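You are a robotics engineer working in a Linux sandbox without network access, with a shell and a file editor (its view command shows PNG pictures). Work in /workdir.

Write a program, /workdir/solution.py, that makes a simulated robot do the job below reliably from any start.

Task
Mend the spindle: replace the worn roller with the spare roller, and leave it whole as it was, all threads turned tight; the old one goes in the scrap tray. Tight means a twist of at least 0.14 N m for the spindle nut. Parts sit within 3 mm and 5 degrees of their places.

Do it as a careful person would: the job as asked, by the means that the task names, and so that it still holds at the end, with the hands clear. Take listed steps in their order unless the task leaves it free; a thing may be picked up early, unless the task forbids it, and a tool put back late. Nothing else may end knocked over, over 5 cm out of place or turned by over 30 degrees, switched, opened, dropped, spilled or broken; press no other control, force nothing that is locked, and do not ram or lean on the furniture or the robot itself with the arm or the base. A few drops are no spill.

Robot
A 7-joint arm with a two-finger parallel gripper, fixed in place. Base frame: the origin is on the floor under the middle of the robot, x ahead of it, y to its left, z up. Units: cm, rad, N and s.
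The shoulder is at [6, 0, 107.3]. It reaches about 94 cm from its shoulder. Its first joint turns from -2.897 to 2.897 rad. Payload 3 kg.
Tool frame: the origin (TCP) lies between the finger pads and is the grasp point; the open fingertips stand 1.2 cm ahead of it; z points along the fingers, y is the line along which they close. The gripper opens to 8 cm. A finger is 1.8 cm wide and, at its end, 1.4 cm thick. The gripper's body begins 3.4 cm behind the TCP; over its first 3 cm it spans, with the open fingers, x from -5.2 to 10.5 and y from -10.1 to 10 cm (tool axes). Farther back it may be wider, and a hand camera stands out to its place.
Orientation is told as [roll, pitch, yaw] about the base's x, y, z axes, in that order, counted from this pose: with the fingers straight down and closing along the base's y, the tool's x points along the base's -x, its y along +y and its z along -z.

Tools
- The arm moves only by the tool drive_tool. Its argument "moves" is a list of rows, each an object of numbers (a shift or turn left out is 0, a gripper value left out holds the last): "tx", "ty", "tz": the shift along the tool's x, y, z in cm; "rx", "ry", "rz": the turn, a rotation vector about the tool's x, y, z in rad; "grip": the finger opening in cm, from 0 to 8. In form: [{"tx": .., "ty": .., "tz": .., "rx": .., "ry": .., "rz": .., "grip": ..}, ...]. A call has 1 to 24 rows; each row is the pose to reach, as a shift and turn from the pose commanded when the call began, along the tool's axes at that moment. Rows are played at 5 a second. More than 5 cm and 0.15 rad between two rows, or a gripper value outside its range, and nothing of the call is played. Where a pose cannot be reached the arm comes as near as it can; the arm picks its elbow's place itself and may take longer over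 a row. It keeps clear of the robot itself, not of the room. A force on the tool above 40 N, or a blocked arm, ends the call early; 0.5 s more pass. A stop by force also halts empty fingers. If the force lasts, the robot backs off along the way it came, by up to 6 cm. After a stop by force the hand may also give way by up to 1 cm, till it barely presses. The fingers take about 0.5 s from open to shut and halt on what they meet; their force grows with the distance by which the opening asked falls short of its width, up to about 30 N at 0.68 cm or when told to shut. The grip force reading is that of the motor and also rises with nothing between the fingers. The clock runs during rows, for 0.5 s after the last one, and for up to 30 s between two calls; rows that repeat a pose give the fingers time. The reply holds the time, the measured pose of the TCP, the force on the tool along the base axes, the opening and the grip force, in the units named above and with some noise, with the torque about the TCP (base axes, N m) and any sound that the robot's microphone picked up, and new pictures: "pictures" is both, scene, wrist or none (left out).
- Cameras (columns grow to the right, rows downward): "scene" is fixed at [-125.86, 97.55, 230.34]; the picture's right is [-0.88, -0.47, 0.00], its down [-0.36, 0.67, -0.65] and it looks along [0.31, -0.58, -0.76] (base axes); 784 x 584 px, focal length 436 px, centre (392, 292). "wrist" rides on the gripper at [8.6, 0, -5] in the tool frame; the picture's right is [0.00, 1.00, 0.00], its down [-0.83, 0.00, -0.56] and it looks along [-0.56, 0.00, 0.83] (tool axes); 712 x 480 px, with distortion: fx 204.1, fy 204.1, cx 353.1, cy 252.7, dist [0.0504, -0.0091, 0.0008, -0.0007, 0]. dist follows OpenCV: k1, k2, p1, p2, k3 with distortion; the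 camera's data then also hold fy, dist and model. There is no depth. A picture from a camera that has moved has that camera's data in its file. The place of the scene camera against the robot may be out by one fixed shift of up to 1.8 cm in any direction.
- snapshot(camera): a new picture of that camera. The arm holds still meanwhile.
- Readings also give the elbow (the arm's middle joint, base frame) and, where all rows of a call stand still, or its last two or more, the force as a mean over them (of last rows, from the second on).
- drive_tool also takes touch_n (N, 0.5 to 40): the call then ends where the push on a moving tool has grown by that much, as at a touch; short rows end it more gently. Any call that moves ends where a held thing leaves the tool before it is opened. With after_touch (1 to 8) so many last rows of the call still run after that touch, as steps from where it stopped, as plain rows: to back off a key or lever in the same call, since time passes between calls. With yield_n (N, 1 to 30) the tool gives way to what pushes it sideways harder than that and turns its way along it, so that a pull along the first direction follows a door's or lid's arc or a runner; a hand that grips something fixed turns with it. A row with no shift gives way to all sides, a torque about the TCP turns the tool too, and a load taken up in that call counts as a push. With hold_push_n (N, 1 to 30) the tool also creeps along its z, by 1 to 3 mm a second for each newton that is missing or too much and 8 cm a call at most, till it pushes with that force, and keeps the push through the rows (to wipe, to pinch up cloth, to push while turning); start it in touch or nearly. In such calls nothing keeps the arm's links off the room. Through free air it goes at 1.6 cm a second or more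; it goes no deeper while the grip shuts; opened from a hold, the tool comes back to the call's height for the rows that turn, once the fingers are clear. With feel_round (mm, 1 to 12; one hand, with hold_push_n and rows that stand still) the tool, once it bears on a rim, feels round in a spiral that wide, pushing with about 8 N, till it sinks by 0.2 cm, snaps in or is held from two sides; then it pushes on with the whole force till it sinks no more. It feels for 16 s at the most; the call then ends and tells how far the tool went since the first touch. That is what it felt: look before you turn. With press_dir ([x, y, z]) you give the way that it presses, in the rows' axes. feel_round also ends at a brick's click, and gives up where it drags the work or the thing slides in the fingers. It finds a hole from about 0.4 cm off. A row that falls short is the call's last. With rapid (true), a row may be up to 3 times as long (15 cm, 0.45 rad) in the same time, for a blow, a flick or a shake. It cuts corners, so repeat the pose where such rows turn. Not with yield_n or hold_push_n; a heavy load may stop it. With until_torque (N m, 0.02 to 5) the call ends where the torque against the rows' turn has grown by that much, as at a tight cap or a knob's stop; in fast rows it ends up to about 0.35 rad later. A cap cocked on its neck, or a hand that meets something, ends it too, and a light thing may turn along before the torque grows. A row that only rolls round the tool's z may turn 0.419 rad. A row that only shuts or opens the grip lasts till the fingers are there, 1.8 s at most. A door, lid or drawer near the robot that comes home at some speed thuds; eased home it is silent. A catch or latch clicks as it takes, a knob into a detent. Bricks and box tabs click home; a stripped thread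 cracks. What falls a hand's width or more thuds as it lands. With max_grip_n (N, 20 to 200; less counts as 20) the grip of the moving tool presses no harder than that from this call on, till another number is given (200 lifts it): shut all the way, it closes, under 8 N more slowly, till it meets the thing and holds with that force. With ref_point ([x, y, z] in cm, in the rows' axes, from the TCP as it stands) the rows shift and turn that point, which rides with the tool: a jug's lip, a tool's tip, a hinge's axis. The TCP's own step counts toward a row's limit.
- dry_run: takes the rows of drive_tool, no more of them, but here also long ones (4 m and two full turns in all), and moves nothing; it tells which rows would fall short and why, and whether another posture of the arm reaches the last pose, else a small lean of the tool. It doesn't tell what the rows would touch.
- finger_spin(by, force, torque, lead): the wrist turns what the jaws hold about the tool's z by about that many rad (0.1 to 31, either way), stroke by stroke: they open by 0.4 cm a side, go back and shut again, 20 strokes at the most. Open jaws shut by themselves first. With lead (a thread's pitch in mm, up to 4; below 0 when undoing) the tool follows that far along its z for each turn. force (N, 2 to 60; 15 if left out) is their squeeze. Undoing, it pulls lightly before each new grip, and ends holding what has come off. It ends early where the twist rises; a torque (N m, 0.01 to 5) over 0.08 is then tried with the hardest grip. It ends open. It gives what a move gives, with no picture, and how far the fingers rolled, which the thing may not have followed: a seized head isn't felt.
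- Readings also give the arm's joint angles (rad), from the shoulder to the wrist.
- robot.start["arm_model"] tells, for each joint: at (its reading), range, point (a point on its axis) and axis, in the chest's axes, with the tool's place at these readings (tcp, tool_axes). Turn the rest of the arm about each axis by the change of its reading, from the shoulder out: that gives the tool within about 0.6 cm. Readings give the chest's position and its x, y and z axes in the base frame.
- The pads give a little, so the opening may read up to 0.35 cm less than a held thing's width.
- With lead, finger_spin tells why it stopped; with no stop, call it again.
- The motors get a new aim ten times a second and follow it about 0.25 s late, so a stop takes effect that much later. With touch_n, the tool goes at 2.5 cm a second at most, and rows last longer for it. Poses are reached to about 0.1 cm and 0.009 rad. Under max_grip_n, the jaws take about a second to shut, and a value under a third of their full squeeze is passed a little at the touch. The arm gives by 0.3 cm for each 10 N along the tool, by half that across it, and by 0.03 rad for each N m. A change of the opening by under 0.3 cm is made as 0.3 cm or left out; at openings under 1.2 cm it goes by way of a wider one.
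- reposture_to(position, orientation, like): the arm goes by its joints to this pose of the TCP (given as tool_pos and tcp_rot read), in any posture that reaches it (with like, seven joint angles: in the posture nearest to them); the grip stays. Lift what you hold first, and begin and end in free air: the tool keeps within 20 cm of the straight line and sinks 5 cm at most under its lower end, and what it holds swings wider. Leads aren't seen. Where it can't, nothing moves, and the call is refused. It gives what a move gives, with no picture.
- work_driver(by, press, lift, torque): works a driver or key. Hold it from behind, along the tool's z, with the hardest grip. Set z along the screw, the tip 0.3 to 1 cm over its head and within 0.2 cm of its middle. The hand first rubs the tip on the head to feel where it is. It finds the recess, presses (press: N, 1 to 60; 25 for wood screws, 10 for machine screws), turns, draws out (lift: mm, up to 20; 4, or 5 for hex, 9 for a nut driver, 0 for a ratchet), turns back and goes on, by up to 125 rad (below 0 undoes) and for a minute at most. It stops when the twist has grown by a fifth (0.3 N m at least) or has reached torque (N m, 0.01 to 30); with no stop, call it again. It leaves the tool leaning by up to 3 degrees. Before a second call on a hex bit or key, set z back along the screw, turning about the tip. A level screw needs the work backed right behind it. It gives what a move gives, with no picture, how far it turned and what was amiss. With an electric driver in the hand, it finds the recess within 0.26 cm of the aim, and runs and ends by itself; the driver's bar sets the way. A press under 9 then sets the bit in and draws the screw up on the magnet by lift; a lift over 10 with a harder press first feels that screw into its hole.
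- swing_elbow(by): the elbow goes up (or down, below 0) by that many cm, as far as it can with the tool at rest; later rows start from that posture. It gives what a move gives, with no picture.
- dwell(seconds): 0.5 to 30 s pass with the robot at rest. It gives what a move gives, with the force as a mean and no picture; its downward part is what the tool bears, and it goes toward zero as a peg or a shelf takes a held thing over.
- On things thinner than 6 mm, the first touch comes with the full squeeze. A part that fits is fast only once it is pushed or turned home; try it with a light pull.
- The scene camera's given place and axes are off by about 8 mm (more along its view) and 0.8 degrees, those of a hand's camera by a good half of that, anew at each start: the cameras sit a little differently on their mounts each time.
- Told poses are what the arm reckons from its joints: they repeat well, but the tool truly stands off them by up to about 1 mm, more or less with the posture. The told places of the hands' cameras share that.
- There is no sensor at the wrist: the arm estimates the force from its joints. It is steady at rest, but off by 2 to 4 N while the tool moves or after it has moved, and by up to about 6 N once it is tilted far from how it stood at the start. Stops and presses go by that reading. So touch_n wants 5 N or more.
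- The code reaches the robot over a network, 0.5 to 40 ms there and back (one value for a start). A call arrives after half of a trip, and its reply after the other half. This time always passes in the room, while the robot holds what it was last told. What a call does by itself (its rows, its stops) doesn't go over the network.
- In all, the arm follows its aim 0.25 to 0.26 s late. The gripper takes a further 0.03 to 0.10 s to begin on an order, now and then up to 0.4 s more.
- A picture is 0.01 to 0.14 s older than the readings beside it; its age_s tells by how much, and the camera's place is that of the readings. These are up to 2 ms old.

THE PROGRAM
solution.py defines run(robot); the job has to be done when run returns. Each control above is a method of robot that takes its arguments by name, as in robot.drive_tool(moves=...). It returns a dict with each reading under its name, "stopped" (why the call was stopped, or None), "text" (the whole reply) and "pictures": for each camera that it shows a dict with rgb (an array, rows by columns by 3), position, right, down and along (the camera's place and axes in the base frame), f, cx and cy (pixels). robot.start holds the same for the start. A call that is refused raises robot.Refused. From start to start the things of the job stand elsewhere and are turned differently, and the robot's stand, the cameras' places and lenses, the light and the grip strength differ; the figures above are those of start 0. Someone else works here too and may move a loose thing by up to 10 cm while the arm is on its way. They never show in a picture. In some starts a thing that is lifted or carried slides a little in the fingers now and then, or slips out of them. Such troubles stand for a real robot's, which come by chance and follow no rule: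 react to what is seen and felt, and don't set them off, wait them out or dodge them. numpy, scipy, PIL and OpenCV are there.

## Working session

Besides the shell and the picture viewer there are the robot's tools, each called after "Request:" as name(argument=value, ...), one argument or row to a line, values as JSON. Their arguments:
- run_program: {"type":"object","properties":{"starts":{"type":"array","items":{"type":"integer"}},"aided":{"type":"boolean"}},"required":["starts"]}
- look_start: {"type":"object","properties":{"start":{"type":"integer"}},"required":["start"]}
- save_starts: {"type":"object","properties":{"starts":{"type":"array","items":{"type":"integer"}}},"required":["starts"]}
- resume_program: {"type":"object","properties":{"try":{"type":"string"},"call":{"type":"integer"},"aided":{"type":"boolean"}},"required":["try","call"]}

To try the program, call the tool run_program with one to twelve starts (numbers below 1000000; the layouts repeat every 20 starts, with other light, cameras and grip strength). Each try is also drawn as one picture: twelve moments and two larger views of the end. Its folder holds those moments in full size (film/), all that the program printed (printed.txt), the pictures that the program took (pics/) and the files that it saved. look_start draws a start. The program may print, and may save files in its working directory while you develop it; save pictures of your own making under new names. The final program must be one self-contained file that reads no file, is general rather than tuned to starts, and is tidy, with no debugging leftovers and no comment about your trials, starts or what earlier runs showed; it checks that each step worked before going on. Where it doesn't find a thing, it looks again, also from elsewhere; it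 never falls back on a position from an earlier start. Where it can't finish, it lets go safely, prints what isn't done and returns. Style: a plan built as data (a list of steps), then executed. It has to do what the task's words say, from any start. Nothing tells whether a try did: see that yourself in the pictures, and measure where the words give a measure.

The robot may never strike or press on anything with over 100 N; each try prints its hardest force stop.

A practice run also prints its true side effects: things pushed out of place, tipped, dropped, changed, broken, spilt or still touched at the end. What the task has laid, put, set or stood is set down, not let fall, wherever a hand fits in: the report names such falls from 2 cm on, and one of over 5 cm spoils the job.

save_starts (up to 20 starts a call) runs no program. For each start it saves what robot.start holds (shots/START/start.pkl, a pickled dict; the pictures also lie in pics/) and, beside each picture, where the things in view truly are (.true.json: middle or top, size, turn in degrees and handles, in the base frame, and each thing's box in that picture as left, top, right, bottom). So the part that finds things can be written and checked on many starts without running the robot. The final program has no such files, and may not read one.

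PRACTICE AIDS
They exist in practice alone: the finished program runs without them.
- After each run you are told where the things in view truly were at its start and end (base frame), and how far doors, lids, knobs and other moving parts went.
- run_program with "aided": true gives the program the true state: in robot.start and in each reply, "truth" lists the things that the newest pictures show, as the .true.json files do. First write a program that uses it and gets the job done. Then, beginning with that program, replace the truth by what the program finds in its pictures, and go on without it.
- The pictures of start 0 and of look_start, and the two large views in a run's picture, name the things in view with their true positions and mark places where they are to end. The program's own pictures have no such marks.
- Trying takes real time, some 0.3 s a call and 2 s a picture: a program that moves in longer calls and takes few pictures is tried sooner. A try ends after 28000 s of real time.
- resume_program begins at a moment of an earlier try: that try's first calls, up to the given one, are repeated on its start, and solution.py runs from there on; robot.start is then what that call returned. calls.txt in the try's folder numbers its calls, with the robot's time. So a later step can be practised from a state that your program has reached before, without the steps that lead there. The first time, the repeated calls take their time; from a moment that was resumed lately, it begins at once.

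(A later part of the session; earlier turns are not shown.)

```bash
cd /workdir; cat runs/047_start4313/calls.txt | cut -c1-160 | sed -n 40,135p | awk '{printf "%s | ", $0} END {print ""}'; echo; cat runs/047_start4327/calls.txt | awk '{printf "%s %s %s | ", $1,$2,substr($4,1,5)} END {print ""}' | cut -c1-9000
```

```text
40 64.7 s drive_tool | 41 65.4 s drive_tool | 42 66.4 s drive_tool | 43 66.4 s snapshot | 44 68.5 s drive_tool | 45 69.3 s drive_tool | 46 70.0 s drive_tool | 47 70.7 s drive_tool | 48 71.4 s drive_tool | 49 72.8 s drive_tool | 50 74.7 s drive_tool | 51 75.5 s drive_tool | 52 76.8 s drive_tool | 53 77.5 s drive_tool | 54 78.2 s drive_tool | 55 78.9 s drive_tool | 56 146.1 s finger_spin | 57 149.1 s drive_tool | 58 149.8 s drive_tool | 59 150.5 s drive_tool | 60 151.2 s drive_tool | 61 152.5 s drive_tool | 62 154.4 s drive_tool | 63 155.1 s drive_tool | 64 156.3 s drive_tool | 65 157.0 s drive_tool | 66 231.2 s finger_spin | 67 234.6 s drive_tool | 68 235.3 s drive_tool | 69 236.0 s drive_tool | 70 236.7 s drive_tool | 71 238.0 s drive_tool | 72 240.0 s drive_tool | 73 240.8 s drive_tool | 74 242.1 s drive_tool | 75 242.8 s drive_tool | 76 243.5 s drive_tool | 77 244.2 s drive_tool | 78 245.0 s drive_tool | 79 276.7 s finger_spin | 80 277.9 s drive_tool | 81 279.8 s drive_tool | 82 280.7 s drive_tool | 83 284.3 s drive_tool | 84 284.3 s snapshot | 85 293.1 s drive_tool | 86 296.5 s drive_tool | 87 297.8 s drive_tool | 88 298.8 s drive_tool | 89 298.8 s snapshot | 90 300.8 s drive_tool | 91 301.7 s drive_tool | 92 303.3 s reposture_to | 93 304.2 s drive_tool | 94 304.2 s snapshot | 95 306.8 s drive_tool | 96 307.6 s drive_tool | 97 308.9 s drive_tool | 98 311.2 s drive_tool | 99 312.6 s drive_tool | 100 314.3 s drive_tool | 101 314.3 s snapshot | 102 316.5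 s drive_tool | 103 317.8 s drive_tool | 104 318.7 s drive_tool | 105 321.2 s drive_tool | 106 321.3 s snapshot | 107 322.6 s drive_tool | 108 322.6 s snapshot | 109 324.1 s drive_tool | 110 324.1 s snapshot | 111 334.5 s drive_tool | 112 336.4 s reposture_to | 113 338.1 s drive_tool | 114 338.1 s snapshot | 115 339.2 s drive_tool | 116 347.0 s drive_tool | 117 347.1 s snapshot | 118 348.6 s drive_tool | 119 350.5 s drive_tool | 120 351.2 s drive_tool | 121 351.9 s drive_tool | 122 352.6 s drive_tool | 123 353.4 s drive_tool | 124 354.7 s drive_tool | 125 358.8 s drive_tool | 126 362.9 s drive_tool | 127 364.2 s drive_tool | 128 365.0 s drive_tool | 129 366.5 s drive_tool | 130 366.5 s snapshot | 131 367.9 s drive_tool | 132 367.9 s snapshot | 133 369.2 s drive_tool | 134 369.2 s snapshot | 135 382.6 s drive_tool | 

1 1.6 repos | 2 2.4 repos | 3 2.4 snaps | 4 4.9 repos | 5 5.0 snaps | 6 8.3 repos | 7 8.3 snaps | 8 14.1 repos | 9 14.2 snaps | 10 15.8 repos | 11 15.8 snaps | 12 17.6 repos | 13 17.6 snaps | 14 19.5 repos | 15 19.5 snaps | 16 21.7 repos | 17 24.3 repos | 18 24.3 snaps | 19 26.5 repos | 20 26.5 snaps | 21 32.2 drive | 22 32.9 drive | 23 32.9 snaps | 24 35.5 drive | 25 35.5 snaps | 26 38.1 drive | 27 38.1 snaps | 28 41.0 drive | 29 41.0 snaps | 30 43.6 drive | 31 43.6 snaps | 32 46.4 drive | 33 46.4 snaps | 34 48.0 drive | 35 48.0 snaps | 36 49.4 drive | 37 49.4 snaps | 38 56.8 drive | 39 57.9 drive | 40 62.2 drive | 41 62.9 drive | 42 63.7 drive | 43 63.7 snaps | 44 65.8 drive | 45 66.6 drive | 46 67.3 drive | 47 68.0 drive | 48 68.8 drive | 49 70.1 drive | 50 72.0 drive | 51 72.8 drive | 52 74.5 drive | 53 75.2 drive | 54 76.0 drive | 55 76.7 drive | 56 77.5 drive | 57 145.3 finge | 58 148.3 drive | 59 149.6 drive | 60 151.7 drive | 61 152.5 drive | 62 153.6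 drive | 63 154.4 drive | 64 155.2 drive | 65 229.6 finge | 66 232.6 drive | 67 234.0 drive | 68 236.1 drive | 69 236.9 drive | 70 238.2 drive | 71 238.9 drive | 72 293.8 finge | 73 294.9 drive | 74 297.0 drive | 75 297.9 drive | 76 299.4 drive | 77 302.8 drive | 78 302.8 snaps | 79 311.3 drive | 80 315.3 drive | 81 316.6 drive | 82 317.6 drive | 83 317.6 snaps | 84 319.6 drive | 85 320.9 drive | 86 321.0 snaps | 87 323.7 drive | 88 324.4 drive | 89 325.1 drive | 90 325.9 drive | 91 326.6 drive | 92 327.9 drive | 93 330.3 drive | 94 337.7 drive | 95 337.7 snaps | 96 352.9 drive | 97 356.8 drive | 98 358.1 drive | 99 359.1 drive | 100 359.1 snaps | 101 361.1 drive | 102 362.8 drive | 103 362.9 snaps | 104 366.0 drive | 105 366.8 drive | 106 367.5 drive | 107 368.2 drive | 108 369.0 drive | 109 370.3 drive | 110 373.1 drive | 111 383.0 drive | 112 384.5 drive | 113 384.6 snaps | 114 400.5 drive | 115 404.2 drive | 116 405.3 drive | 117 406.2 drive | 118 406.3 snaps | 119 408.3 drive | 120 410.2 drive | 121 410.2 snaps | 122 413.9 drive | 123 414.6 drive | 124 416.0 drive | 125 419.9 drive | 126 438.4 drive | 127 438.5 snaps | 128 463.2 drive | 129 466.5 drive | 130 467.8 drive | 131 469.2 drive | 132 469.2 snaps | 133 471.0 drive | 134 473.1 drive | 135 473.1 snaps | 136 477.7 drive | 137 478.4 drive | 138 479.8 drive | 139 484.3 drive | 140 504.4 drive | 141 504.4 snaps | 142 529.7 drive | 143 533.5 drive | 144 534.7 drive | 145 535.6 drive | 146 535.6 snaps | 147 537.6 drive | 148 539.9 drive | 149 540.0 snaps | 150 545.6 drive | 151 546.3 drive | 152 547.7 drive | 153 553.0 drive | 154 554.1 drive | 155 556.0 drive | 156 557.5 drive | 157 558.2 drive | 158 558.2 snaps | 159 559.9 drive | 160 562.3 drive | 161 562.3 snaps | 162 564.0 drive | 163 567.3 drive | 164 567.3 snaps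 | 165 571.2 drive | 166 575.1 drive | 167 576.4 drive | 168 577.8 drive | 169 577.8 snaps | 170 579.7 drive | 171 581.9 drive | 172 581.9 snaps | 173 582.9 drive | 174 589.8 drive | 175 589.9 snaps | 176 590.7 drive | 177 592.9 drive | 178 593.7 drive | 179 594.4 drive | 180 595.7 drive | 181 599.9 drive | 182 601.4 drive | 183 602.2 drive | 184 602.9 drive | 185 603.6 drive | 186 604.4 drive | 187 608.7 drive | 188 612.8 drive | 189 615.5 drive | 190 617.2 drive | 191 618.8 drive | 192 619.9 drive | 193 621.8 repos | 194 622.8 drive | 195 622.8 snaps | 196 625.2 drive | 197 625.3 snaps | 198 626.1 drive | 199 634.5 drive | 200 634.6 snaps | 201 636.6 drive | 202 637.7 drive | 203 639.2 repos | 204 640.6 drive | 205 640.6 snaps | 206 642.0 drive | 207 642.1 snaps | 208 645.1 drive | 209 645.1 snaps | 210 668.4 drive | 211 668.4 snaps | 212 670.1 drive | 213 670.2 snaps | 214 671.7 drive | 215 671.8 snaps | 216 693.1 drive | 217 693.1 snaps | 218 694.8 drive | 219 694.8 snaps | 220 696.4 drive | 221 696.4 snaps | 222 717.6 drive | 223 717.6 snaps | 224 719.2 drive | 225 719.2 snaps | 226 720.8 drive | 227 720.8 snaps | 228 733.7 drive | 229 736.5 repos | 230 736.6 snaps | 231 738.4 repos | 232 738.4 snaps | 233 740.2 repos | 234 740.2 snaps | 235 742.7 repos | 236 742.7 snaps | 237 748.2 drive | 238 748.3 snaps | 239 750.2 drive | 240 751.5 repos | 241 752.4 drive | 242 752.4 snaps | 243 757.2 drive | 244 757.2 snaps | 245 758.6 drive | 246 758.6 snaps | 247 760.1 drive | 248 760.2 snaps | 249 765.0 drive | 250 765.0 snaps | 251 766.4 drive | 252 766.5 snaps | 253 769.8 drive | 254 769.9 snaps | 255 784.5 drive | 256 784.5 snaps | 257 805.2 drive | 258 805.2 snaps | 259 806.9 drive | 260 807.0 snaps | 261 808.5 drive | 262 808.6 snaps | 263 822.1 drive | 264 824.9 repos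 | 265 825.0 snaps | 266 827.4 repos | 267 827.4 snaps | 268 829.2 repos | 269 829.2 snaps | 270 831.7 repos | 271 831.7 snaps | 272 838.0 drive | 273 838.0 snaps | 274 839.3 drive | 275 840.6 repos | 276 841.7 drive | 277 841.8 snaps | 278 846.4 drive | 279 846.4 snaps | 280 848.3 drive | 281 848.3 snaps | 282 852.3 drive | 283 852.3 snaps | 284 854.4 drive | 285 854.5 snaps | 286 855.8 drive | 287 855.9 snaps | 288 861.4 drive | 289 861.4 snaps | 290 877.7 drive | 291 877.7 snaps | 292 892.9 drive | 293 893.0 snaps | 294 907.3 drive | 295 907.4 snaps | 296 922.5 drive | 297 922.5 snaps | 298 924.1 drive | 299 924.1 snaps | 300 925.7 drive | 301 925.7 snaps | 302 938.3 drive | 303 941.2 repos | 304 941.2 snaps | 305 942.8 repos | 306 942.9 snaps | 307 944.8 repos | 308 944.8 snaps | 309 946.5 repos | 310 946.6 snaps | 311 952.8 drive | 312 952.8 snaps | 313 954.0 drive | 314 955.4 repos | 315 956.7 drive | 316 956.8 snaps | 317 962.2 drive | 318 962.2 snaps | 319 964.4 drive | 320 964.4 snaps | 321 965.9 drive | 322 966.0 snaps | 323 971.1 drive | 324 971.2 snaps | 325 972.7 drive | 326 972.8 snaps | 327 976.1 drive | 328 976.1 snaps | 329 992.9 drive | 330 993.0 snaps | 331 1008.5 drive | 332 1008.5 snaps | 333 1023.8 drive | 334 1023.8 snaps | 335 1041.0 drive | 336 1041.0 snaps | 337 1042.6 drive | 338 1050.3 drive | 339 1050.4 snaps | 340 1052.6 drive | 341 1057.0 drive | 342 1057.0 snaps | 343 1059.2 drive | 344 1059.2 snaps | 345 1060.6 drive | 346 1060.6 snaps | 347 1076.4 drive | 348 1079.1 repos | 349 1079.1 snaps | 350 1080.9 repos | 351 1080.9 snaps | 352 1082.7 repos | 353 1082.7 snaps | 354 1084.6 repos | 355 1084.6 snaps | 356 1090.2 drive | 357 1090.3 snaps | 358 1091.3 drive | 359 1092.5 repos | 360 1093.8 drive | 361 1093.9 snaps | 362 1098.7 drive | 363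 1098.7 snaps | 364 1100.9 drive | 365 1101.0 snaps | 366 1102.3 drive | 367 1102.4 snaps | 368 1107.4 drive | 369 1107.4 snaps | 370 1109.0 drive | 371 1109.0 snaps | 372 1111.2 drive | 373 1111.3 snaps | 374 1125.8 drive | 375 1125.9 snaps | 376 1141.4 drive | 377 1141.4 snaps | 378 1142.6 drive | 379 1150.5 drive | 380 1150.6 snaps | 381 1153.0 drive | 382 1158.4 drive | 383 1161.3 drive | 384 1170.6 drive | 385 1171.3 drive | 386 1172.6 drive | 387 1174.0 drive | 388 1176.3 drive | 389 1181.6 drive | 390 1184.7 drive | 391 1184.7 snaps | 392 1185.7 drive | 393 1187.8 repos | 394 1188.8 drive | 395 1188.8 snaps | 396 1190.2 drive | 397 1190.2 snaps | 398 1204.1 drive | 399 1206.7 repos | 400 1206.7 snaps | 401 1208.5 repos | 402 1208.6 snaps | 403 1210.5 repos | 404 1210.5 snaps | 405 1212.2 repos | 406 1212.2 snaps | 407 1218.5 drive | 408 1218.5 snaps | 409 1219.7 drive | 410 1220.9 repos | 411 1222.8 drive | 412 1222.8 snaps | 413 1227.4 drive | 414 1227.4 snaps | 415 1228.8 drive | 416 1228.8 snaps | 417 1230.2 drive | 418 1230.2 snaps | 419 1235.2 drive | 420 1235.2 snaps | 421 1236.6 drive | 422 1236.6 snaps | 423 1238.7 drive | 424 1238.7 snaps | 425 1251.3 drive | 426 1251.3 snaps | 427 1263.1 drive | 428 1263.1 snaps | 429 1277.9 drive | 430 1278.0 snaps | 431 1279.6 drive | 432 1287.5 drive | 433 1287.5 snaps | 434 1288.9 drive | 435 1290.7 drive | 436 1291.4 drive | 437 1292.1 drive | 438 1292.9 drive | 439 1293.6 drive | 440 1294.9 drive | 441 1296.3 drive | 442 1298.4 drive | 443 1299.5 drive | 444 1302.5 repos | 445 1303.5 drive | 446 1303.5 snaps | 447 1304.9 drive | 448 1304.9 snaps | 449 1306.4 drive | 450 1306.4 snaps | 451 1323.7 drive | 452 1323.8 snaps | 453 1325.0 drive | 454 1332.9 drive | 455 1332.9 snaps | 456 1335.4 drive | 457 1340.1 drive |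 458 1340.2 snaps | 459 1341.5 drive | 460 1341.6 snaps | 461 1342.9 drive | 462 1343.0 snaps | 463 1355.1 drive | 464 1357.7 repos | 465 1357.8 snaps | 466 1359.5 repos | 467 1359.6 snaps | 468 1361.3 repos | 469 1361.4 snaps | 470 1363.2 repos | 471 1363.3 snaps | 472 1368.7 drive | 473 1368.8 snaps | 474 1370.0 drive | 475 1372.0 repos | 476 1373.8 drive | 477 1373.9 snaps | 478 1377.5 drive | 479 1377.6 snaps | 480 1379.0 drive | 481 1379.0 snaps | 482 1382.7 drive | 483 1382.8 snaps | 484 1384.1 drive | 485 1384.2 snaps | 486 1385.5 drive | 487 1385.6 snaps | 488 1389.9 drive | 489 1389.9 snaps | 490 1402.3 drive | 491 1402.3 snaps | 492 1415.3 drive | 493 1415.4 snaps | 494 1416.5 drive | 495 1424.4 drive | 496 1424.4 snaps | 497 1426.8 drive | 498 1427.7 drive | 499 1432.5 repos | 500 1433.7 drive | 5
```

```bash
cd /workdir; ls dev; cat dev/final.sh; cat dev/build.sh; wc -l dev/*.py
```

```text
a_core.py
b_view.py
build.sh
c_fit.py
d_find.py
e_scene.py
ev.sh
f_job.py
final.sh
h_drop.py
h_far.py
h_makeshift.py
h_shaft.py
h_skew.py
h_survey.py
h_tumble.py
h_twist.py
h_unwind.py
kin.py
mont.py
mounts.pkl
nr.py
old
ortho.py
s1.py
scenes.pkl
summ.py
t1.py
t2.py
t3.py
util.py
x.sh
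z_debug.py
#!/bin/bash
cd /workdir; cat dev/[a-f]_*.py | grep -v "^ *note(" > ${1:-solution.py}; python3 -m py_compile ${1:-solution.py}
#!/bin/bash
cd /workdir; cat dev/[a-f]_*.py dev/z_debug.py $@ > solution.py; python3 -m py_compile solution.py
   308 dev/a_core.py
    76 dev/b_view.py
    67 dev/c_fit.py
   170 dev/d_find.py
   277 dev/e_scene.py
   798 dev/f_job.py
    29 dev/h_drop.py
    31 dev/h_far.py
    11 dev/h_makeshift.py
    30 dev/h_shaft.py
    31 dev/h_skew.py
    10 dev/h_survey.py
    31 dev/h_tumble.py
    14 dev/h_twist.py
    19 dev/h_unwind.py
    48 dev/kin.py
    13 dev/mont.py
    55 dev/nr.py
    31 dev/ortho.py
    25 dev/s1.py
    14 dev/summ.py
    19 dev/t1.py
    14 dev/t2.py
    14 dev/t3.py
    38 dev/util.py
    32 dev/z_debug.py
  2205 total
```

```bash
cd /workdir; cat dev/mont.py; cat dev/f_job.py | sed -n 1,420p
```

```text
import sys,cv2,numpy as np,glob
# usage: mont.py out cols scale x0 y0 x1 y1 files...
out=sys.argv[1]; cols=int(sys.argv[2]); sc=float(sys.argv[3]); x0,y0,x1,y1=map(int,sys.argv[4:8])
ims=[]
for f in sys.argv[8:]:
    im=cv2.imread(f)[y0:y1,x0:x1]
    im=cv2.resize(im,None,fx=sc,fy=sc,interpolation=cv2.INTER_CUBIC if sc>1 else cv2.INTER_AREA)
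    cv2.putText(im,f.split('/')[-1][:12],(3,14),0,0.5,(0,255,255),1)
    ims.append(im)
h=max(i.shape[0] for i in ims); w=max(i.shape[1] for i in ims)
ims=[cv2.copyMakeBorder(i,0,h-i.shape[0],0,w-i.shape[1],0) for i in ims]
while len(ims)%cols: ims.append(np.zeros_like(ims[0]))
cv2.imwrite(out,np.vstack([np.hstack(ims[i:i+cols]) for i in range(0,len(ims),cols)]))


# ------------------------------------------------------------------------------------- the job

WORK_HEADING = -1.05  # the hand's heading at the spindle, less the spindle's bearing
OVERVIEW = np.array([-0.9, -0.3, 0.3, 0.9])  # bearings, less the spindle's, that show all the bench within reach
TILTS = (-0.45, -0.2, 0.0, 0.2, 0.4, 0.6, SLANT, 0.87)  # over the range that the hand has at the bench
TIGHT = 0.28  # N m, twice the least twist that is asked for
PAD_GIVE = 0.08
# Heading less bearing, tilt, and place (ahead, left, up) from the nut's top.
FAR_VIEWS = [(-3.14, 0.0, (2, 0, 12)), (-1.9, 0.3, (-2, -5, 11))]
NEAR_VIEWS = [(-4.5, 0.0, (0, 0, 4)), (-3.4, 0.0, (-4, 5, 3.5)), (-2.3, 0.0, (0, -6, 3.5)),
              (-1.05, 0.0, (0, 0, 3)), (-0.5, 0.6, (-3, 6, 5)), (-1.6, SLANT, (-4, -5, 4)),
              (-1.05, SLANT, (-2, 0, 3.5)), (-1.05, 0.6, (-6, 0, 12))]


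def proper_grip(name, foot, heading):
    """The tool's pose for a standing part, in the grip in which it goes onto the shaft."""
    tilt, lift = GRIPS[name]
    rot = attitude(heading, tilt)
    return foot + lift * UP - rot @ pad_point(tilt), rot


def crowding(room):
    """The cost of a pose that leaves this much room round the hand."""
    return 3 * max(2.5 - room, 0)


@dataclass(frozen=True)
class Hold:
    """How a part is taken."""
    place: Place
    tilt: float  # the hand's tilt for carrying it and setting it down
    width: float
    proper: bool = False  # whether it can go onto the shaft or into the tray in this grip
    play: float = 0.0  # by how much it may be wider than that, if it sits askew to the pads


class Guess:
    """The odds of where, beside the place aimed at, a held part's bore lines up with the shaft."""

    def __init__(self):
        self.shifts = grid(span(0.6, 0.02), span(0.6, 0.02), [0.0])
        self.odds = (1 + (apart(self.shifts, 0 * UP) / 0.12) ** 2) ** -2.0

    def best(self):
        return self.shifts[np.argmax(ndimage.gaussian_filter(self.odds.reshape(61, 61), 2))]

    def missed(self, shift, least, most):
        """Takes in a try that was off by between `least` and `most`."""
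        off = apart(self.shifts, shift)
        self.odds *= np.clip(0.5 + np.minimum(off - least, most - off) / 0.06, 0.04, 1)


class Job:
    """The robot's skills at this bench, and what it knows while it works."""

    def __init__(self, robot):
        self.robot = robot
        self.arm = Arm(robot)
        self.chain = self.arm.chain
        eye, axes = told_pose(robot.start["pictures"]["wrist"])
        self.tool = ((self.arm.pos - eye) @ axes, axes.T @ self.arm.rot)
        self.mount = np.zeros(6)
        self.scene = None
        self.overview = {}  # pictures of the bench as it was, by their bearings
        self.heading = 0.0
        self.held = None
        self.hold = None
        self.shunned = []  # spots where a part was looked for in vain
        self.awkward = []  # spots from which it came in a makeshift grip
        self.blocked = []  # poses of the tool in which something went wrong
        self.nut_height = None
        self.nut_tight = False

    def look(self):
        picture = self.robot.snapshot(camera="wrist")["pictures"]["wrist"]
        load = self.held and (self.scene.middle(self.held), 1.35 * SHAPES[self.held].radius)
        return View(picture, self.mount, self.tool, self.arm.opening, load)

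    # Getting to know the bench

    def lookout(self, bearing):
        """A pose in which the hand camera overlooks the bench in one direction."""
        return self.chain.shoulder + 48 * compass(bearing) + 9 * UP, attitude(bearing + np.pi, -0.15)

    def look_out(self, bearing):
        with suppress(Trouble):
            self.arm.reposture(*self.lookout(bearing))
        return self.look()

    def come_forward(self):
        """Brings the arm to the front; from behind the robot's mast it is stretched and lifted over that."""
        arm, bearing = self.arm, np.clip(self.chain.bearing(self.arm.pos), -1.0, 1.0)
        upright = np.array([bearing / 2, -0.7, 0.0, 0.9, 0.0, 1.4, bearing / 2])
        goal = self.chain.solve(*self.lookout(bearing))
        for bend in (None, 0.9, 0.6, 1.2):
            detour = [np.r_[arm.joints[:3], bend, arm.joints[4:]], upright] if bend else []
            for joints in (*detour, goal):
                arm.take_posture(joints)
            if np.abs(arm.joints - goal).max() < 0.3:
                return
        raise Trouble("the arm does not get past the robot's mast")

    def sweep(self):
        """Looks round until three pictures agree on where the spindle stands."""
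        views = []

        def look_toward(bearing):
            views.append(self.look_out(bearing))
            return find_spindle(views[-5:], self.chain.shoulder)

        bearings = self.chain.bearing(self.arm.pos) + 0.45 * np.array([0, 1, -1, 2, -2, 3, -3, 4, -4])
        for bearing in bearings[np.abs(bearings) < SWEEP]:
            top, count = look_toward(bearing)
            for beside in (0.0, 0.3, -0.3):
                if 0 < count < 3:
                    top, count = look_toward(self.chain.bearing(top) + beside)
            if count >= 3:
                return [view for view in views if spindle_score(view, top[None])[0] > 0.2], top
        raise Trouble("the spindle was not found")

    def circle(self, top, stations, aside, go):
        """Pictures of the nut from these stations, all turned round it by `aside`."""
        for heading, tilt, offset in stations:
            heading += self.chain.bearing(top) + aside
            pos, rot = top + turn(UP * heading) @ offset, attitude(heading, tilt)
            if self.chain.reaches(pos, rot):
                go(pos, rot)
                yield self.look()

    def survey(self):
        """Finds the spindle, trues the camera on its nut and maps the bench."""
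        views, top = self.sweep()
        self.mount, top, _ = calibrate(views, top, 2.0)
        self.overview = {bearing: self.look_out(bearing)
                         for bearing in np.unique(np.clip(self.chain.bearing(top) + OVERVIEW, -SWEEP, SWEEP))}
        self.arm.reposture(*self.lookout(self.chain.bearing(top)))
        for stations, go in ((FAR_VIEWS, self.arm.reposture), (NEAR_VIEWS, self.arm.move)):
            for aside in (0.0, -0.3, 0.2):
                views += self.circle(top, stations, aside, go)
                self.mount, top, count = calibrate(views, top, 1.3)
                note('calibrated', top, count, len(views), self.mount)
                if count >= 0.6 * len(views):
                    break
            else:
                raise Trouble("the pictures do not agree on the spindle's nut")
        self.heading = self.chain.bearing(top) + WORK_HEADING
        for view in self.overview.values():
            view.set_mount(self.mount)
        self.scene = scene = Scene([*views, *self.overview.values()], top, self.chain.bearing(top))
        scene.spot_tray(views[-2:], scene.base, 32)
        score, place = scene.spot_part("spare roller", views[-5:], scene.base, 32, [UP])
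        note('spare', score, place and place.foot, 'tray', scene.tray)
        if score > SEEN:
            scene.parts["spare roller"] = place
        self.nut_height = self.feel_nut()

    def feel_nut(self):
        """The height of the nut's top, from a touch with the shut fingers."""
        arm, top = self.arm, self.scene.top
        self.travel(top, attitude(self.heading), grip=0.0)
        touched = arm.set_height(top[2] + 2.4, touch=BUMP) or arm.set_height(top[2] + 0.5, step=0.1, touch=TOUCH)
        height = arm.pos[2] - FINGERTIP[2]
        note('felt', height, top)
        self.rise()
        if not touched:
            raise Trouble("the nut is not where it should be")
        return height

    def find_things(self):
        """Looks again, from elsewhere, for what the survey did not show."""
        scene = self.scene
        if scene.tray is None and not any(scene.spot_tray([view], scene.base, 36)
                                          for view in self.vantages(scene.base)):
            raise Trouble("the tray was not found")
        if scene.parts["spare roller"].site == "lost":
            self.search("spare roller")

    # Getting about

    def cruise_height(self, rot):
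        """The tool's height at which it and its load pass over the spindle."""
        hang = max(self.standoff(rot)[2], 1.4) if self.held else 2.5
        return self.scene.top[2] + 1.4 + hang

    def rise(self):
        """Goes straight up till the hand and its load are clear of the spindle's top."""
        height = self.cruise_height(self.arm.aim_rot)
        if self.arm.pos[2] < height - 0.5:
            self.arm.set_height(height, step=1.2 if self.held else 3.0)

    def routes(self, goal, rot):
        """Lists of poses that lead to a pose. A load is not turned over the spindle if that can be helped."""
        start, first, top = self.arm.aim_pos, self.arm.aim_rot, self.scene.top
        if self.held and np.linalg.norm(turn_vector(first.T @ rot)) > 0.3 and apart(start, goal) > 8:
            way = 7 * (goal - start) / apart(start, goal)
            if apart(start, top) < 3:
                yield [(start + way, first), (goal, rot)]
            elif apart(goal, top) < 3:
                yield [(goal - way, rot), (goal, rot)]
        yield [(goal, rot)]
        for nearer in (0, 5, 10, 15):
            for point in (start, goal):
                via = level(point, max(start[2], goal[2])) - nearer * compass(self.chain.bearing(point))
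                yield [(via, first), (via, rot), (goal, rot)]

    def travel(self, pos, rot, grip=None):
        """Goes over the spindle's top to the point above `pos`."""
        arm = self.arm
        self.rise()
        above = level(pos, self.cruise_height(rot))
        if not self.held and abs(arm.joints[2]) > 0.25 and self.chain.reaches(above + 6 * UP, rot):
            arm.set_height(above[2] + 6)
            arm.reposture(above + 6 * UP, rot)
        routes = (route for route in self.routes(above, rot)
                  if self.chain.passes([(arm.aim_pos, arm.aim_rot), *route]))
        for pose in next(routes, [(above, rot)]):
            arm.move(*pose, step=2.0 if self.held else 3.0, grip=grip)

    def descend(self, pos, rot=None, step=1.0):
        """Makes a move that ends at the first unexpected touch."""
        if self.arm.move(pos, rot, step, touch=BUMP):
            raise Trouble("something is in the way")

    def approach(self, name, pos, rot):
        """Goes down to a pose from above; aside at the present height only if that is short and clear."""
        arm, hand = self.arm, hand_points(self.opening_for(name))
        above = level(pos, max(arm.aim_pos[2], pos[2]))
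        path = self.chain.path((arm.aim_pos, arm.aim_rot), (above, rot), 0.5)
        if len(path) > 4 or any(self.scene.gap(point + hand @ axes.T, name) < 0.2 for point, axes in path):
            self.travel(pos, rot)
        else:
            arm.move(above, rot)
        self.descend(pos, step=2.0)

    def strain(self, name, pos, rot, limit=np.inf):
        """What a pose of the tool costs for lack of room; infinite if it is ruled out or passes the limit."""
        hand = pos + hand_points(self.opening_for(name)) @ rot.T
        cost = sum(10 * (np.abs(rot - axes).max() < 0.4) + 3 * (rot[:, 1] @ axes[:, 1]) ** 2
                   for point, axes in self.blocked if apart(pos, point) < 3)
        cost += 10 * self.scene.clutter(hand)
        room = self.scene.gap(hand, name)
        if room < 0.3 or cost + crowding(room) >= limit:
            return np.inf
        joints = self.chain.solve(pos, rot)
        if joints is None or self.chain.solve(level(pos, self.scene.top[2] + 4.5), rot) is None:
            return np.inf
        centres, radii = self.chain.bulk(joints)
        room = min(room, self.scene.gap(centres, name, radii) - 1.0)
        cost += crowding(room) + 10 * max(0.45 - joints[5], 0) + 5 * max(1.0 - joints[3], 0)
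        return cost if room > 0.3 else np.inf

    def choose(self, name, options, later=None):
        """The best of (cost, position, attitude, ...); `later` gives for each a pose that should have room too."""
        least, best = np.inf, None
        for cost, *option in sorted(options, key=lambda option: option[0]):
            if cost >= least:
                break
            strain = self.strain(name, *option[:2], least - cost)
            if later and cost + strain < least:
                strain = max(strain, min(self.strain(name, *later(*option)), 15))
            if cost + strain < least:
                least, best = cost + strain, option
        if best is None:
            raise NoRoom(f"there is no room for the hand at the {name}")
        note('choose', name, least, best[0], self.chain.wound(*best[:2]), np.arccos(min(-best[1][2,2],1)), [(h.tilt,h.width,h.proper) for h in best[2:] if isinstance(h,Hold)])
        return best

    def attitudes(self, point, tilt, step=0.2):
        """Attitudes at a point, each with a cost for turning away from the heading used at the spindle."""
        return [(0.8 * abs(wound - WORK_HEADING), attitude(self.chain.bearing(point) + wound, tilt))
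                for wound in np.arange(-5.25, 0.3, step)]

    # Keeping track of things

    def refresh(self, view):
        """Follows the tray and the parts on the bench, which somebody may have moved."""
        scene = self.scene
        if scene.in_sight(view, scene.tray):
            scene.spot_tray([view], scene.tray, 14)
        for name in scene.loose(None):
            place, middle = scene.parts[name], scene.middle(name)
            around = middle + grid([-1.5, 1.5], [-1.5, 1.5], [0.0])
            if place.site == "bench" and place.upright and not place.unsure and scene.in_sight(view, around).all() \
                    and scene.refit(name, view, 0.6)[0] < 0.8 * SEEN:
                score, place = scene.spot_part(name, [view], middle, 12, [UP])
                note('missing', name, score, place and place.foot)
                if score > 1.2 * SEEN:
                    scene.parts[name] = place

    def vantages(self, centre, rings=(11, 21)):
        """Pictures from above: from three sides of a point, and then from rings round the spindle."""
        points = [centre + 6 * compass(self.heading + angle) for angle in (np.pi, 1.2, -1.2)]
        points += [self.scene.base + radius * compass(self.heading + angle + radius / 8)
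                   for radius in rings for angle in np.arange(5) * 0.4 * np.pi]
        for point in points:
            for heading, tilt in ((WORK_HEADING, 0.6), (-np.pi, 0.0)):
                rot = attitude(self.chain.bearing(point) + heading, tilt)
                pos = level(point, self.cruise_height(rot)) - 4 * compass(heading_of(rot))
                if self.scene.gap(pos + hand_points(8) @ rot.T, None) > 1.5 and self.chain.solve(pos, rot) is not None:
                    self.travel(pos, rot, grip=8.0)
                    yield self.look()
                    break

    def search(self, name):
        """Looks for a part: on the spindle, near its last place, where the bench has changed, and all round."""
        scene, last = self.scene, self.scene.parts[name].foot
        if apart(last, scene.top) < 3 and last[2] > scene.base[2] + 4 and self.found_on_spindle(name):
            return
        views, best = [], (0.0, None)
        for view in self.vantages(last):
            views.append(view)
            if len(views) >= 3:
                found = scene.spot_part(name, views[-3:], last, 42, [UP, *LYING], self.shunned)
                best = max(best, found, key=lambda item: item[0])
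                note('search', name, found[0], found[1] and found[1].foot, found[1] and found[1].axis)
                if best[0] > max(0.36 - 0.025 * len(views), 0.18):
                    return scene.record_fall(name, best[1], views[-3:])
                if len(views) == 3 and self.found_astray(name):
                    return
        raise Trouble(f"the {name} was not found")

    def found_astray(self, name):
        """Takes the overview anew, and looks closely at whatever has turned up in it."""
        scene = self.scene
        self.withdraw()
        pairs = [(before, self.look_out(bearing)) for bearing, before in self.overview.items()]
        for spot in scene.novelties(pairs, self.chain):
            views = list(self.vantages(spot, ()))
            if views:
                score, place = scene.spot_part(name, views, spot, NEARBY, [UP, *LYING], self.shunned)
                note('astray', name, spot, len(views), score, place and place.foot, place and place.axis)
                if score > 0.85 * SEEN:
                    scene.record_fall(name, place, views)
                    return True
        return False

    def found_on_spindle(self, name):
        """Looks for a part on its seat, on the shaft's shoulder and on its end. If in doubt, feels for it."""
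        scene, shape = self.scene, SHAPES[name]
        self.travel(scene.top + compass(self.heading), attitude(self.heading), grip=6.0)
        view = self.look()
        perches = [(SEATS[name], 0.15), (SHAFT_SHOULDER, 0.15), (NUT_CAUGHT, 0.8)]
        scores = [climb(lambda feet: part_score([view], shape, feet), scene.top + height * UP, FLAT, reach, 0.05)[1]
                  for height, reach in perches]
        note('on spindle', name, scores)
        clear = max(scores) > CLEAR
        height = perches[np.argmax(scores)][0] if clear else SEATS[name]
        scene.parts[name] = replace(scene.parts[name], site="spindle", foot=scene.top + height * UP, axis=UP)
        if not clear:
            self.reach_down_shaft(name)
            if not self.pinch(2 * shape.radius):
                scene.parts[name] = replace(scene.parts[name], site="lost")
            note('pinch', name, self.arm.opening)
            self.arm.fingers(self.opening_for(name))
        return scene.parts[name].site == "spindle"

    def confirm(self, name):
        """Takes a close look at a loose part, and marks it as lost if it is not there."""
        scene, view = self.scene, self.look()
        before = scene.parts[name]
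        unsure = before.unsure or not before.upright
        score, place = scene.refit(name, view, 1.2)
        if unsure or SEEN < score < 1.5 * SEEN:
            score, place = scene.refit_fallen(name, view)
        note('close', name, score, place.foot - before.foot, place.axis)
        middle = place.foot + place.axis * SHAPES[name].height / 2
        if score < (0.7 if unsure else 1.0) * SEEN or (unsure and not scene.vacant(middle, name)):
            self.shunned.append(before.foot)
            place = replace(before, site="lost")
        scene.parts[name] = place
        return place.site != "lost"

    # Taking hold

    def opening_for(self, name):
        """How far the fingers open for a part; one that lies may be met across its diagonal."""
        place, shape = self.scene.parts[name], SHAPES[name]
        lying = place.site != "hand" and not place.upright
        return max(2 * shape.radius + 1.2, lying * (shape.diagonal + 0.6))

    def pinch(self, width, play=0.0):
        """Shuts the fingers and tells whether they halt on something of this width."""
        self.arm.fingers(0.0)
        note('closed', width, self.arm.opening, self.arm.reply['grasp_force'], self.arm.reply['wrist_force'], self.arm.joints)
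        return -0.35 < self.arm.opening + PAD_GIVE - width < play + 0.35

    def close_on(self, name, hold):
        """Grips a part and works out how it sits in the fingers."""
        arm, place = self.arm, hold.place
        if not self.pinch(hold.width, hold.play):
            arm.fingers(self.opening_for(name))
            self.scene.parts[name] = replace(place, site="lost")
            raise Trouble(f"the fingers missed the {name}")
        self.held, self.hold, arm.held_width = name, hold, min(arm.opening, hold.width)
        axis, half = place.axis @ arm.rot, SHAPES[name].height / 2
        middle = ((place.foot - arm.pos) @ arm.rot + half * axis) * [1, 0, 1]
        self.scene.parts[name] = Place("hand", middle - half * axis, axis)

    def spindle_grip(self, name):
        """The tool's pose for a part on the spindle."""
        return proper_grip(name, self.scene.parts[name].foot, self.heading)

    def reach_down_shaft(self, name):
        """Puts the open fingers round a part on the spindle."""
        pos, rot = self.spindle_grip(name)
        self.travel(pos, rot, grip=self.opening_for(name))
        self.refresh(self.look())
        self.descend(pos + 0.6 * UP)
        self.arm.settle(pos, rot)

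    def take_off(self, name):
        """Takes a part off the spindle; the nut is unscrewed."""
        arm, scene = self.arm, self.scene
        self.reach_down_shaft(name)
        if name == "nut":
            self.unscrew()
        else:
            place = scene.parts[name]
```

```bash
cd /workdir; cat dev/f_job.py | sed -n 420,800p
```

```text
            place = scene.parts[name]
            centred = place.foot[2] < scene.top[2] + SHAFT_SHOULDER + 0.1
            self.close_on(name, Hold(place, GRIPS[name][0], 2 * SHAPES[name].radius, centred))
        if arm.set_height(self.cruise_height(arm.aim_rot), step=0.5, touch=20.0):
            raise Trouble(f"the {name} sticks on the shaft")

    def grips(self, name):
        """Ways to grip a loose part, as (cost, position, attitude, hold)."""
        return self.grips_standing(name) if abs(self.scene.parts[name].axis[2]) > 0.93 else self.grips_lying(name)

    def grips_standing(self, name):
        """The part's proper grip, and others for tight spots. One that is upside down is to be laid on its side."""
        place, shape = self.scene.parts[name], SHAPES[name]
        floor, width = self.scene.middle(name) - shape.height / 2 * UP, 2 * shape.radius
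        kinds = [(0, *GRIPS[name], pad_point(GRIPS[name][0])), (13, TILTS[0], 0.65, FINGERTIP)]
        kinds += [(7 + 10 * higher, tilt, max(shape.height - 1.5, 0.25) + higher,
                   FINGERTIP if shape.height > 2 else pad_point(tilt))
                  for tilt in TILTS for higher in (0.0, 0.4)]
        for cost, tilt, lift, offset in kinds:
            hold = Hold(place, tilt, width, cost == 0 and place.axis[2] > 0.999)
            if not place.upright:
                hold = Hold(place, TILTS[-1 if tilt < 0 else 0], width)
                cost += 100 * max(1.2 - abs(hold.tilt - tilt), 0)
            attitudes = self.attitudes(floor, tilt, 0.1)
            if place.heading is not None:
                attitudes.append((-2, attitude(place.heading, tilt)))
            for more, rot in attitudes:
                yield cost + more, floor + lift * UP - rot @ offset, rot, hold

    def grips_lying(self, name):
        """Grips across a lying part, to tilt it upright, and at any heading, to get it out of a tight spot."""
        place, shape, middle = self.scene.parts[name], SHAPES[name], self.scene.middle(name)
        along = np.arctan2(place.axis[1], place.axis[0])
        lies = [place] if shape.neck else [place, place.flipped(shape)]
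        least = min(2 * shape.radius, shape.height - shape.neck)
        for tilt, depth in grid(TILTS, [1.75, 2.2]):
            cost, back = 10 * (depth - 1.75) + abs(tilt), max(depth - shape.radius, 0.0)
            for heading in along + np.array([0.0, np.pi]):
                rot = attitude(heading, tilt)
                for lie in lies:
                    wanted = tilt + np.arctan2(lie.axis @ compass(heading), lie.axis[2])
                    hold = Hold(lie, np.clip(wanted, TILTS[0], TILTS[-1]), 2 * shape.radius)
                    yield cost + 10 * abs(wanted - hold.tilt), middle - back * rot[:, 2], rot, hold
            hold = Hold(place, tilt, least, play=shape.diagonal - least)
            for skew in np.arange(1, 32) * np.pi / 16:
                rot = attitude(along + skew, tilt)
                yield cost + 13 + 8 * abs(np.sin(2 * skew)), middle - back * rot[:, 2], rot, hold

    def pick(self, name):
        """Takes a part from the bench, after a look from high up and one from close by."""
        arm, scene = self.arm, self.scene
        self.travel(*self.choose(name, self.grips(name))[:2], grip=self.opening_for(name))
        self.refresh(self.look())
        pos, rot, _ = self.choose(name, self.grips(name))
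        scene.parts[name] = replace(scene.parts[name], heading=heading_of(rot))
        self.approach(name, pos + (1.2 + max(SHAPES[name].height, 2.5 * (not scene.parts[name].upright))) * UP, rot)
        if self.confirm(name):
            pos, rot, hold = self.choose(name, self.grips(name))
            if abs(arm.opening - self.opening_for(name)) > 0.4:
                arm.fingers(self.opening_for(name))
            self.approach(name, pos + 0.4 * UP, rot)
            arm.settle(pos, rot)
            self.close_on(name, hold)
            self.rise()

    # Letting go

    def release(self, place):
        """Opens the fingers; the part is at `place` from then on."""
        name, self.held = self.held, None
        self.scene.parts[name] = place
        self.arm.fingers(max(self.opening_for(name), self.arm.opening + 0.8))

    def standoff(self, rot):
        """From a spot on the floor to the tool, when the held part or else a fingertip is about to touch it."""
        grip, shape = self.scene.parts[self.held], SHAPES[self.held]
        axis = rot @ grip.axis
        offset = shape.resting_height(axis) * UP - axis * shape.height / 2 - rot @ grip.foot
        lowest = (offset + rot @ FINGERTIP)[2] - 0.9 * abs(rot[2, 0])
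        return offset + max(0.15 - lowest, 0.0) * UP

    def set_down(self, pos, rot):
        """Lowers the held part until it touches, lets go, and looks how it rests there."""
        arm, scene, name = self.arm, self.scene, self.held
        self.descend(pos + 1.8 * UP, rot, step=2.0)
        if not arm.set_height(pos[2] - 1.0, step=0.15, touch=TOUCH):
            raise Trouble("there is nothing to set the part on")
        note('set down', self.held, arm.pos - pos, arm.reply['wrist_force'])
        spot = scene.floor(arm.pos + arm.rot @ scene.middle(name))
        askew = (rot @ scene.parts[name].axis)[2] < 0.98
        self.release(Place(scene.site_at(spot), spot, UP, heading_of(rot), askew))
        arm.set_height(arm.pos[2] + 1.2 + SHAPES[name].height + 1.5 * askew, step=1.5)
        if self.confirm(name):
            # Seen from straight above, the nut's two ends look alike.
            scene.parts[name] = replace(scene.parts[name], unsure=bool(SHAPES[name].neck and self.hold.tilt))

    def park(self):
        """Sets the held part on a free spot where its proper grip has room, after a look whether it is still free."""
        name, scene, tried = self.held, self.scene, None
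        if not self.hold.proper:
            self.awkward.append(self.hold.place.foot)
        ways = [(cost, self.standoff(rot), rot) for cost, rot in self.attitudes(scene.base, self.hold.tilt)]
        for _ in range(4):
            options = [(cost + more, spot + offset, rot, spot)
                       for cost, spot in scene.parking(name, self.awkward) for more, offset, rot in ways]
            pos, rot, _ = self.choose(name, options, lambda _, axes, spot: proper_grip(name, spot, heading_of(axes)))
            if tried is not None and apart(pos, tried) < 0.01:
                break
            self.travel(pos, rot)
            self.refresh(self.look())
            tried = pos
        self.set_down(pos, rot)

    def scrap(self):
        """Sets the held part in the tray, with a look at the tray from high up and one from closer by."""
        scene, name = self.scene, self.held
        for height in (None, 16, 9, 9):
            pos, rot = self.choose(name, [
                (cost + apart(shift, 0 * UP), scene.floor(scene.tray + shift) + self.standoff(rot), rot)
                for cost, rot in self.attitudes(scene.tray, 0.8 * self.hold.tilt)
                for shift in grid([-1.5, 0, 1.5], [-1.5, 0, 1.5], [0])])
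            carrying = attitude(heading_of(rot), self.hold.tilt)
            self.approach(name, level(pos, pos[2] + height if height else self.cruise_height(carrying)), carrying)
            view, before = self.look(), scene.tray
            if not scene.spot_tray([view], before, 14):
                raise Trouble("the tray is not to be seen")
            if height == 9 and apart(before, scene.tray) < 0.8:
                return self.set_down(pos, rot)
        raise Trouble("the tray does not stay in its place")

    # Work at the shaft

    def over_shaft(self, height, shift=0.0):
        """The tool's place that has the held part's foot on the shaft's axis, at a height from the top."""
        return self.scene.top + height * UP + shift - self.arm.aim_rot @ self.scene.parts[self.held].foot

    def foot_height(self):
        """The held part's height, counted from the top of the tight nut."""
        return (self.arm.pos + self.arm.rot @ self.scene.parts[self.held].foot - self.scene.top)[2]

    def peck(self, rot, shift, start, end, step):
        """Lowers the held part beside the shaft's axis; gives the shift it had and the height of a touch."""
        arm = self.arm
        if self.foot_height() < start - 0.1:
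            arm.set_height(self.over_shaft(start)[2])
        above = self.scene.top + start * UP - rot @ self.scene.parts[self.held].foot
        arm.settle(above + shift, rot, within=0.025)
        shift = (arm.pos - above) * [1, 1, 0]
        touched = arm.set_height(above[2] + end - start, step=step, touch=TOUCH)
        note('peck', self.held, shift, touched, self.foot_height(), arm.reply['wrist_force'], arm.joints[2])
        return shift, self.foot_height() if touched else None

    def thread_on(self, rot):
        """Feels the held part over the shaft's end and past its shoulder."""
        guess, start = Guess(), SHAFT_END + 0.9
        for _ in range(14):
            shift, height = self.peck(rot, guess.best(), start, SHAFT_SHOULDER - 0.7, 0.15)
            if height is None:
                return
            guess.missed(shift, *((0.15, np.inf) if height > SHAFT_END - 0.4 else (0.055, 0.25)))
            start = height + 0.3
        raise Trouble(f"the {self.held} does not go onto the shaft")

    def fit(self):
        """Slides the held part down the shaft onto its seat; the nut is screwed on."""
        arm, name = self.arm, self.held
        rot = attitude(self.heading, self.hold.tilt)
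        self.travel(self.scene.top - rot @ self.scene.parts[name].foot, rot)
        if name == "nut":
            return self.screw_on(rot)
        self.thread_on(rot)
        seat = self.over_shaft(SEATS[name])[2]
        if self.foot_height() > SEATS[name] + 0.9:
            arm.set_height(seat + 0.8, step=0.5, touch=BUMP)
        arm.set_height(seat - 0.6, step=0.15, touch=TOUCH)
        note('seated', name, self.foot_height() - SEATS[name], arm.reply['wrist_force'])
        if self.foot_height() > SEATS[name] + 1.0:
            raise Trouble(f"the {name} sticks on the shaft")
        self.release(Place("spindle", self.scene.seat(name), UP))
        self.found_on_spindle(name)

    def nut_on_thread(self):
        """Whether the held nut stays put under a light pull."""
        arm, low = self.arm, self.arm.pos[2]
        arm.set_height(low + 0.7, step=0.1, touch=12.0)
        stays = arm.pos[2] < low + 0.3
        note('pull', stays, arm.pos[2] - low, arm.reply['wrist_force'])
        if stays:
            arm.set_height(low)
        return stays

    def spin(self, by, **limits):
        """One run of the wrist on the nut; gives why it stopped and how far the fingers rolled."""
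        arm, scene = self.arm, self.scene
        arm.settle(*self.spindle_grip("nut"))
        arm.call("finger_spin", by=float(by), lead=np.copysign(PITCH, by), force=30.0, **limits)
        rolled = abs(arm.reply.get("fingers rolled", 0.0))
        height = scene.parts["nut"].foot[2] - scene.top[2] - np.sign(by) * rolled * PITCH / (20 * np.pi)
        scene.parts["nut"] = Place("spindle", scene.top + np.clip(height, SEATS["nut"], NUT_CAUGHT) * UP, UP)
        note('spin', by, rolled, height, arm.pos - scene.top, arm.reply['stopped'])
        return arm.reply["stopped"] or "", rolled

    def unscrew(self):
        """Spins the nut up its thread until a light pull takes it along."""
        arm, scene = self.arm, self.scene
        self.nut_tight = False
        for by in (20, 20, 14) + (4,) * 15:
            place = scene.parts["nut"]
            self.close_on("nut", Hold(place, 0.0, 2 * SHAPES["nut"].radius))
            if not self.nut_on_thread():
                return
            self.release(place)
            if "come off" in self.spin(-by)[0]:
                foot = arm.pos - (FINGERTIP[2] + GRIPS["nut"][1]) * UP
                scene.parts["nut"] = Place("spindle", foot, UP)
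            else:
                arm.settle(*self.spindle_grip("nut"))
        raise Trouble("the nut does not come off")

    def first_turn(self):
        """Turns the nut onto the thread without letting go of it."""
        arm = self.arm
        axis = arm.pos + arm.rot @ self.scene.parts["nut"].foot
        pos, rot = arm.pos - 0.12 * UP, arm.rot
        path = [(axis + turn(-UP * angle) @ (pos - axis) - UP * angle * PITCH / (20 * np.pi),
                 turn(-UP * angle) @ rot) for angle in np.arange(33) * 0.13]
        arm.play(path[:17])
        arm.play(path[17:])
        note('first turn', self.foot_height(), arm.reply['wrist_force'], arm.reply['wrist_torque'], arm.joints)

    def start_nut(self, rot):
        """Feels for the place where the nut sinks below the shaft's flat end, and starts it there."""
        guess = Guess()
        _, flat = self.peck(rot, 0.45 * rot[:, 1], SHAFT_END + 0.9, SHAFT_END - 0.9, 0.1)
        for _ in range(10 if flat is not None else 0):
            shift, height = self.peck(rot, guess.best(), flat + 0.25, flat - 0.9, 0.1)
            if height is None:
                break
            flat = max(flat, height)
            if height < flat - 0.16:
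                self.first_turn()
                if self.nut_on_thread():
                    return
            guess.missed(shift, *((0.07, 0.22) if height < flat - 0.06 else (0.14, np.inf)))
        raise Trouble("the nut does not catch the thread")

    def screw_on(self, rot):
        """Screws the nut down until the twist is there at once, and feels whether it is as low as it was."""
        scene = self.scene
        self.start_nut(rot)
        self.release(Place("spindle", scene.top + NUT_CAUGHT * UP, UP))
        for _ in range(8):
            stopped, rolled = self.spin(20, torque=TIGHT)
            if "nothing" in stopped:
                scene.parts["nut"] = replace(scene.parts["nut"], site="lost")
                raise Trouble("the nut left the shaft")
            if "twist" in stopped and rolled < 1.0:
                self.nut_tight = abs(self.feel_nut() - self.nut_height) < 0.2
                break
        if not self.nut_tight:
            raise Trouble("the nut does not pull tight on its seat")

    # The steps of the plan

    def settled(self, name):
        """Whether a part rests as it should at its present site."""
        place = self.scene.parts[name]
        if place.site == "spindle":
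            return self.nut_tight if name == "nut" else \
                not place.unsure and place.foot[2] < self.scene.seat(name)[2] + 0.3
        return not place.unsure if place.site == "tray" else place.upright

    def advance(self, name, site):
        """Takes a part one stage nearer to a site."""
        now = self.scene.parts[name].site
        if now == "lost":
            self.search(name)
        elif now == "spindle":
            self.take_off(name)
        elif now != "hand":
            self.pick(name)
        elif site == "bench" or not self.hold.proper:
            self.park()
        elif site == "tray":
            self.scrap()
        else:
            self.fit()

    def bring(self, name, site):
        """Brings a part to a site from wherever it is, and again if it gets lost on the way."""
        scene, troubles = self.scene, []
        self.shunned, self.awkward, self.blocked = [], [], []
        for _ in range(40):
            place = scene.parts[name]
            if place.site == site and self.settled(name):
                return
            try:
                self.advance(name, site)
            except Slipped:
                note('SLIP', name, self.arm.pos)
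                self.release(Place("lost", self.arm.pos + self.arm.rot @ scene.parts[name].foot, UP, unsure=True))
            except Trouble as trouble:
                note('TROUBLE', name, trouble)
                self.blocked.append((self.arm.pos, self.arm.rot))
                place = scene.parts[name]
                if isinstance(trouble, NoRoom) and place.site == site == "tray":
                    return
                if isinstance(trouble, NoRoom) and place.site != "hand":
                    self.shunned.append(place.foot)
                    scene.parts[name] = replace(place, site="lost")
                troubles.append(str(trouble))
                if troubles.count(str(trouble)) > 4:
                    raise
                if self.held:
                    self.hold = replace(self.hold, proper=False)
        raise Trouble(f"the {name} did not get to the {site}")

    def check_tray(self):
        """Looks whether the worn roller is still in the tray, and puts it back if not."""
        scene, name = self.scene, "worn roller"
        view = next(self.vantages(scene.tray), None)
        if view is not None and scene.spot_tray([view], scene.tray, 14):
            score, place = scene.refit(name, view, 1.2)
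            note('tray check', score, scene.past_tray(place.foot))
            scene.parts[name] = replace(place, site=scene.site_at(place.foot) if score > 0.7 * SEEN else "lost")
            if scene.parts[name].site == "lost":
                self.search(name)
        if scene.parts[name].site != "tray":
            self.bring(name, "tray")

    def withdraw(self):
        self.rise()
        self.arm.set_height(self.scene.top[2] + 12)

    def let_go(self):
        """Frees the hand after a step has failed."""
        if self.scene is None:
            return
        for action in (lambda: self.held and self.bring(self.held, "bench"),
                       lambda: self.held and self.arm.set_height(self.scene.base[2], step=0.5, touch=TOUCH),
                       lambda: self.held and self.release(self.hold.place),
                       self.withdraw):
            with suppress(Trouble, self.robot.Refused):
                action()


Step = namedtuple("Step", "words action arguments", defaults=[()])

PLAN = [
    Step("bring the arm to the front", Job.come_forward),
    Step("survey the bench", Job.survey),
    Step("find the tray and the spare roller", Job.find_things),
    Step("unscrew the nut", Job.bring, ("nut", "bench")),
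    Step("take off the bush", Job.bring, ("bush", "bench")),
    Step("take off the collar", Job.bring, ("collar", "bench")),
    Step("take off the upper roller", Job.bring, ("upper roller", "bench")),
    Step("take off the spacer", Job.bring, ("spacer", "bench")),
    Step("put the worn roller in the tray", Job.bring, ("worn roller", "tray")),
    Step("fit the spare roller", Job.bring, ("spare roller", "spindle")),
    Step("put back the spacer", Job.bring, ("spacer", "spindle")),
    Step("put back the upper roller", Job.bring, ("upper roller", "spindle")),
    Step("put back the collar", Job.bring, ("collar", "spindle")),
    Step("put back the bush", Job.bring, ("bush", "spindle")),
    Step("screw the nut tight", Job.bring, ("nut", "spindle")),
    Step("check the tray", Job.check_tray),
    Step("take the hand away", Job.withdraw),
]


def run(robot):
    job = Job(robot)
    for index, step in enumerate(PLAN):
        try:
            step.action(job, *step.arguments)
        except (Trouble, robot.Refused) as trouble:
            job.let_go()
            print(f"Stopped: {trouble}. Not done:", "; ".join(left.words for left in PLAN[index:]))
            return
    print("The spindle is mended.")
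```

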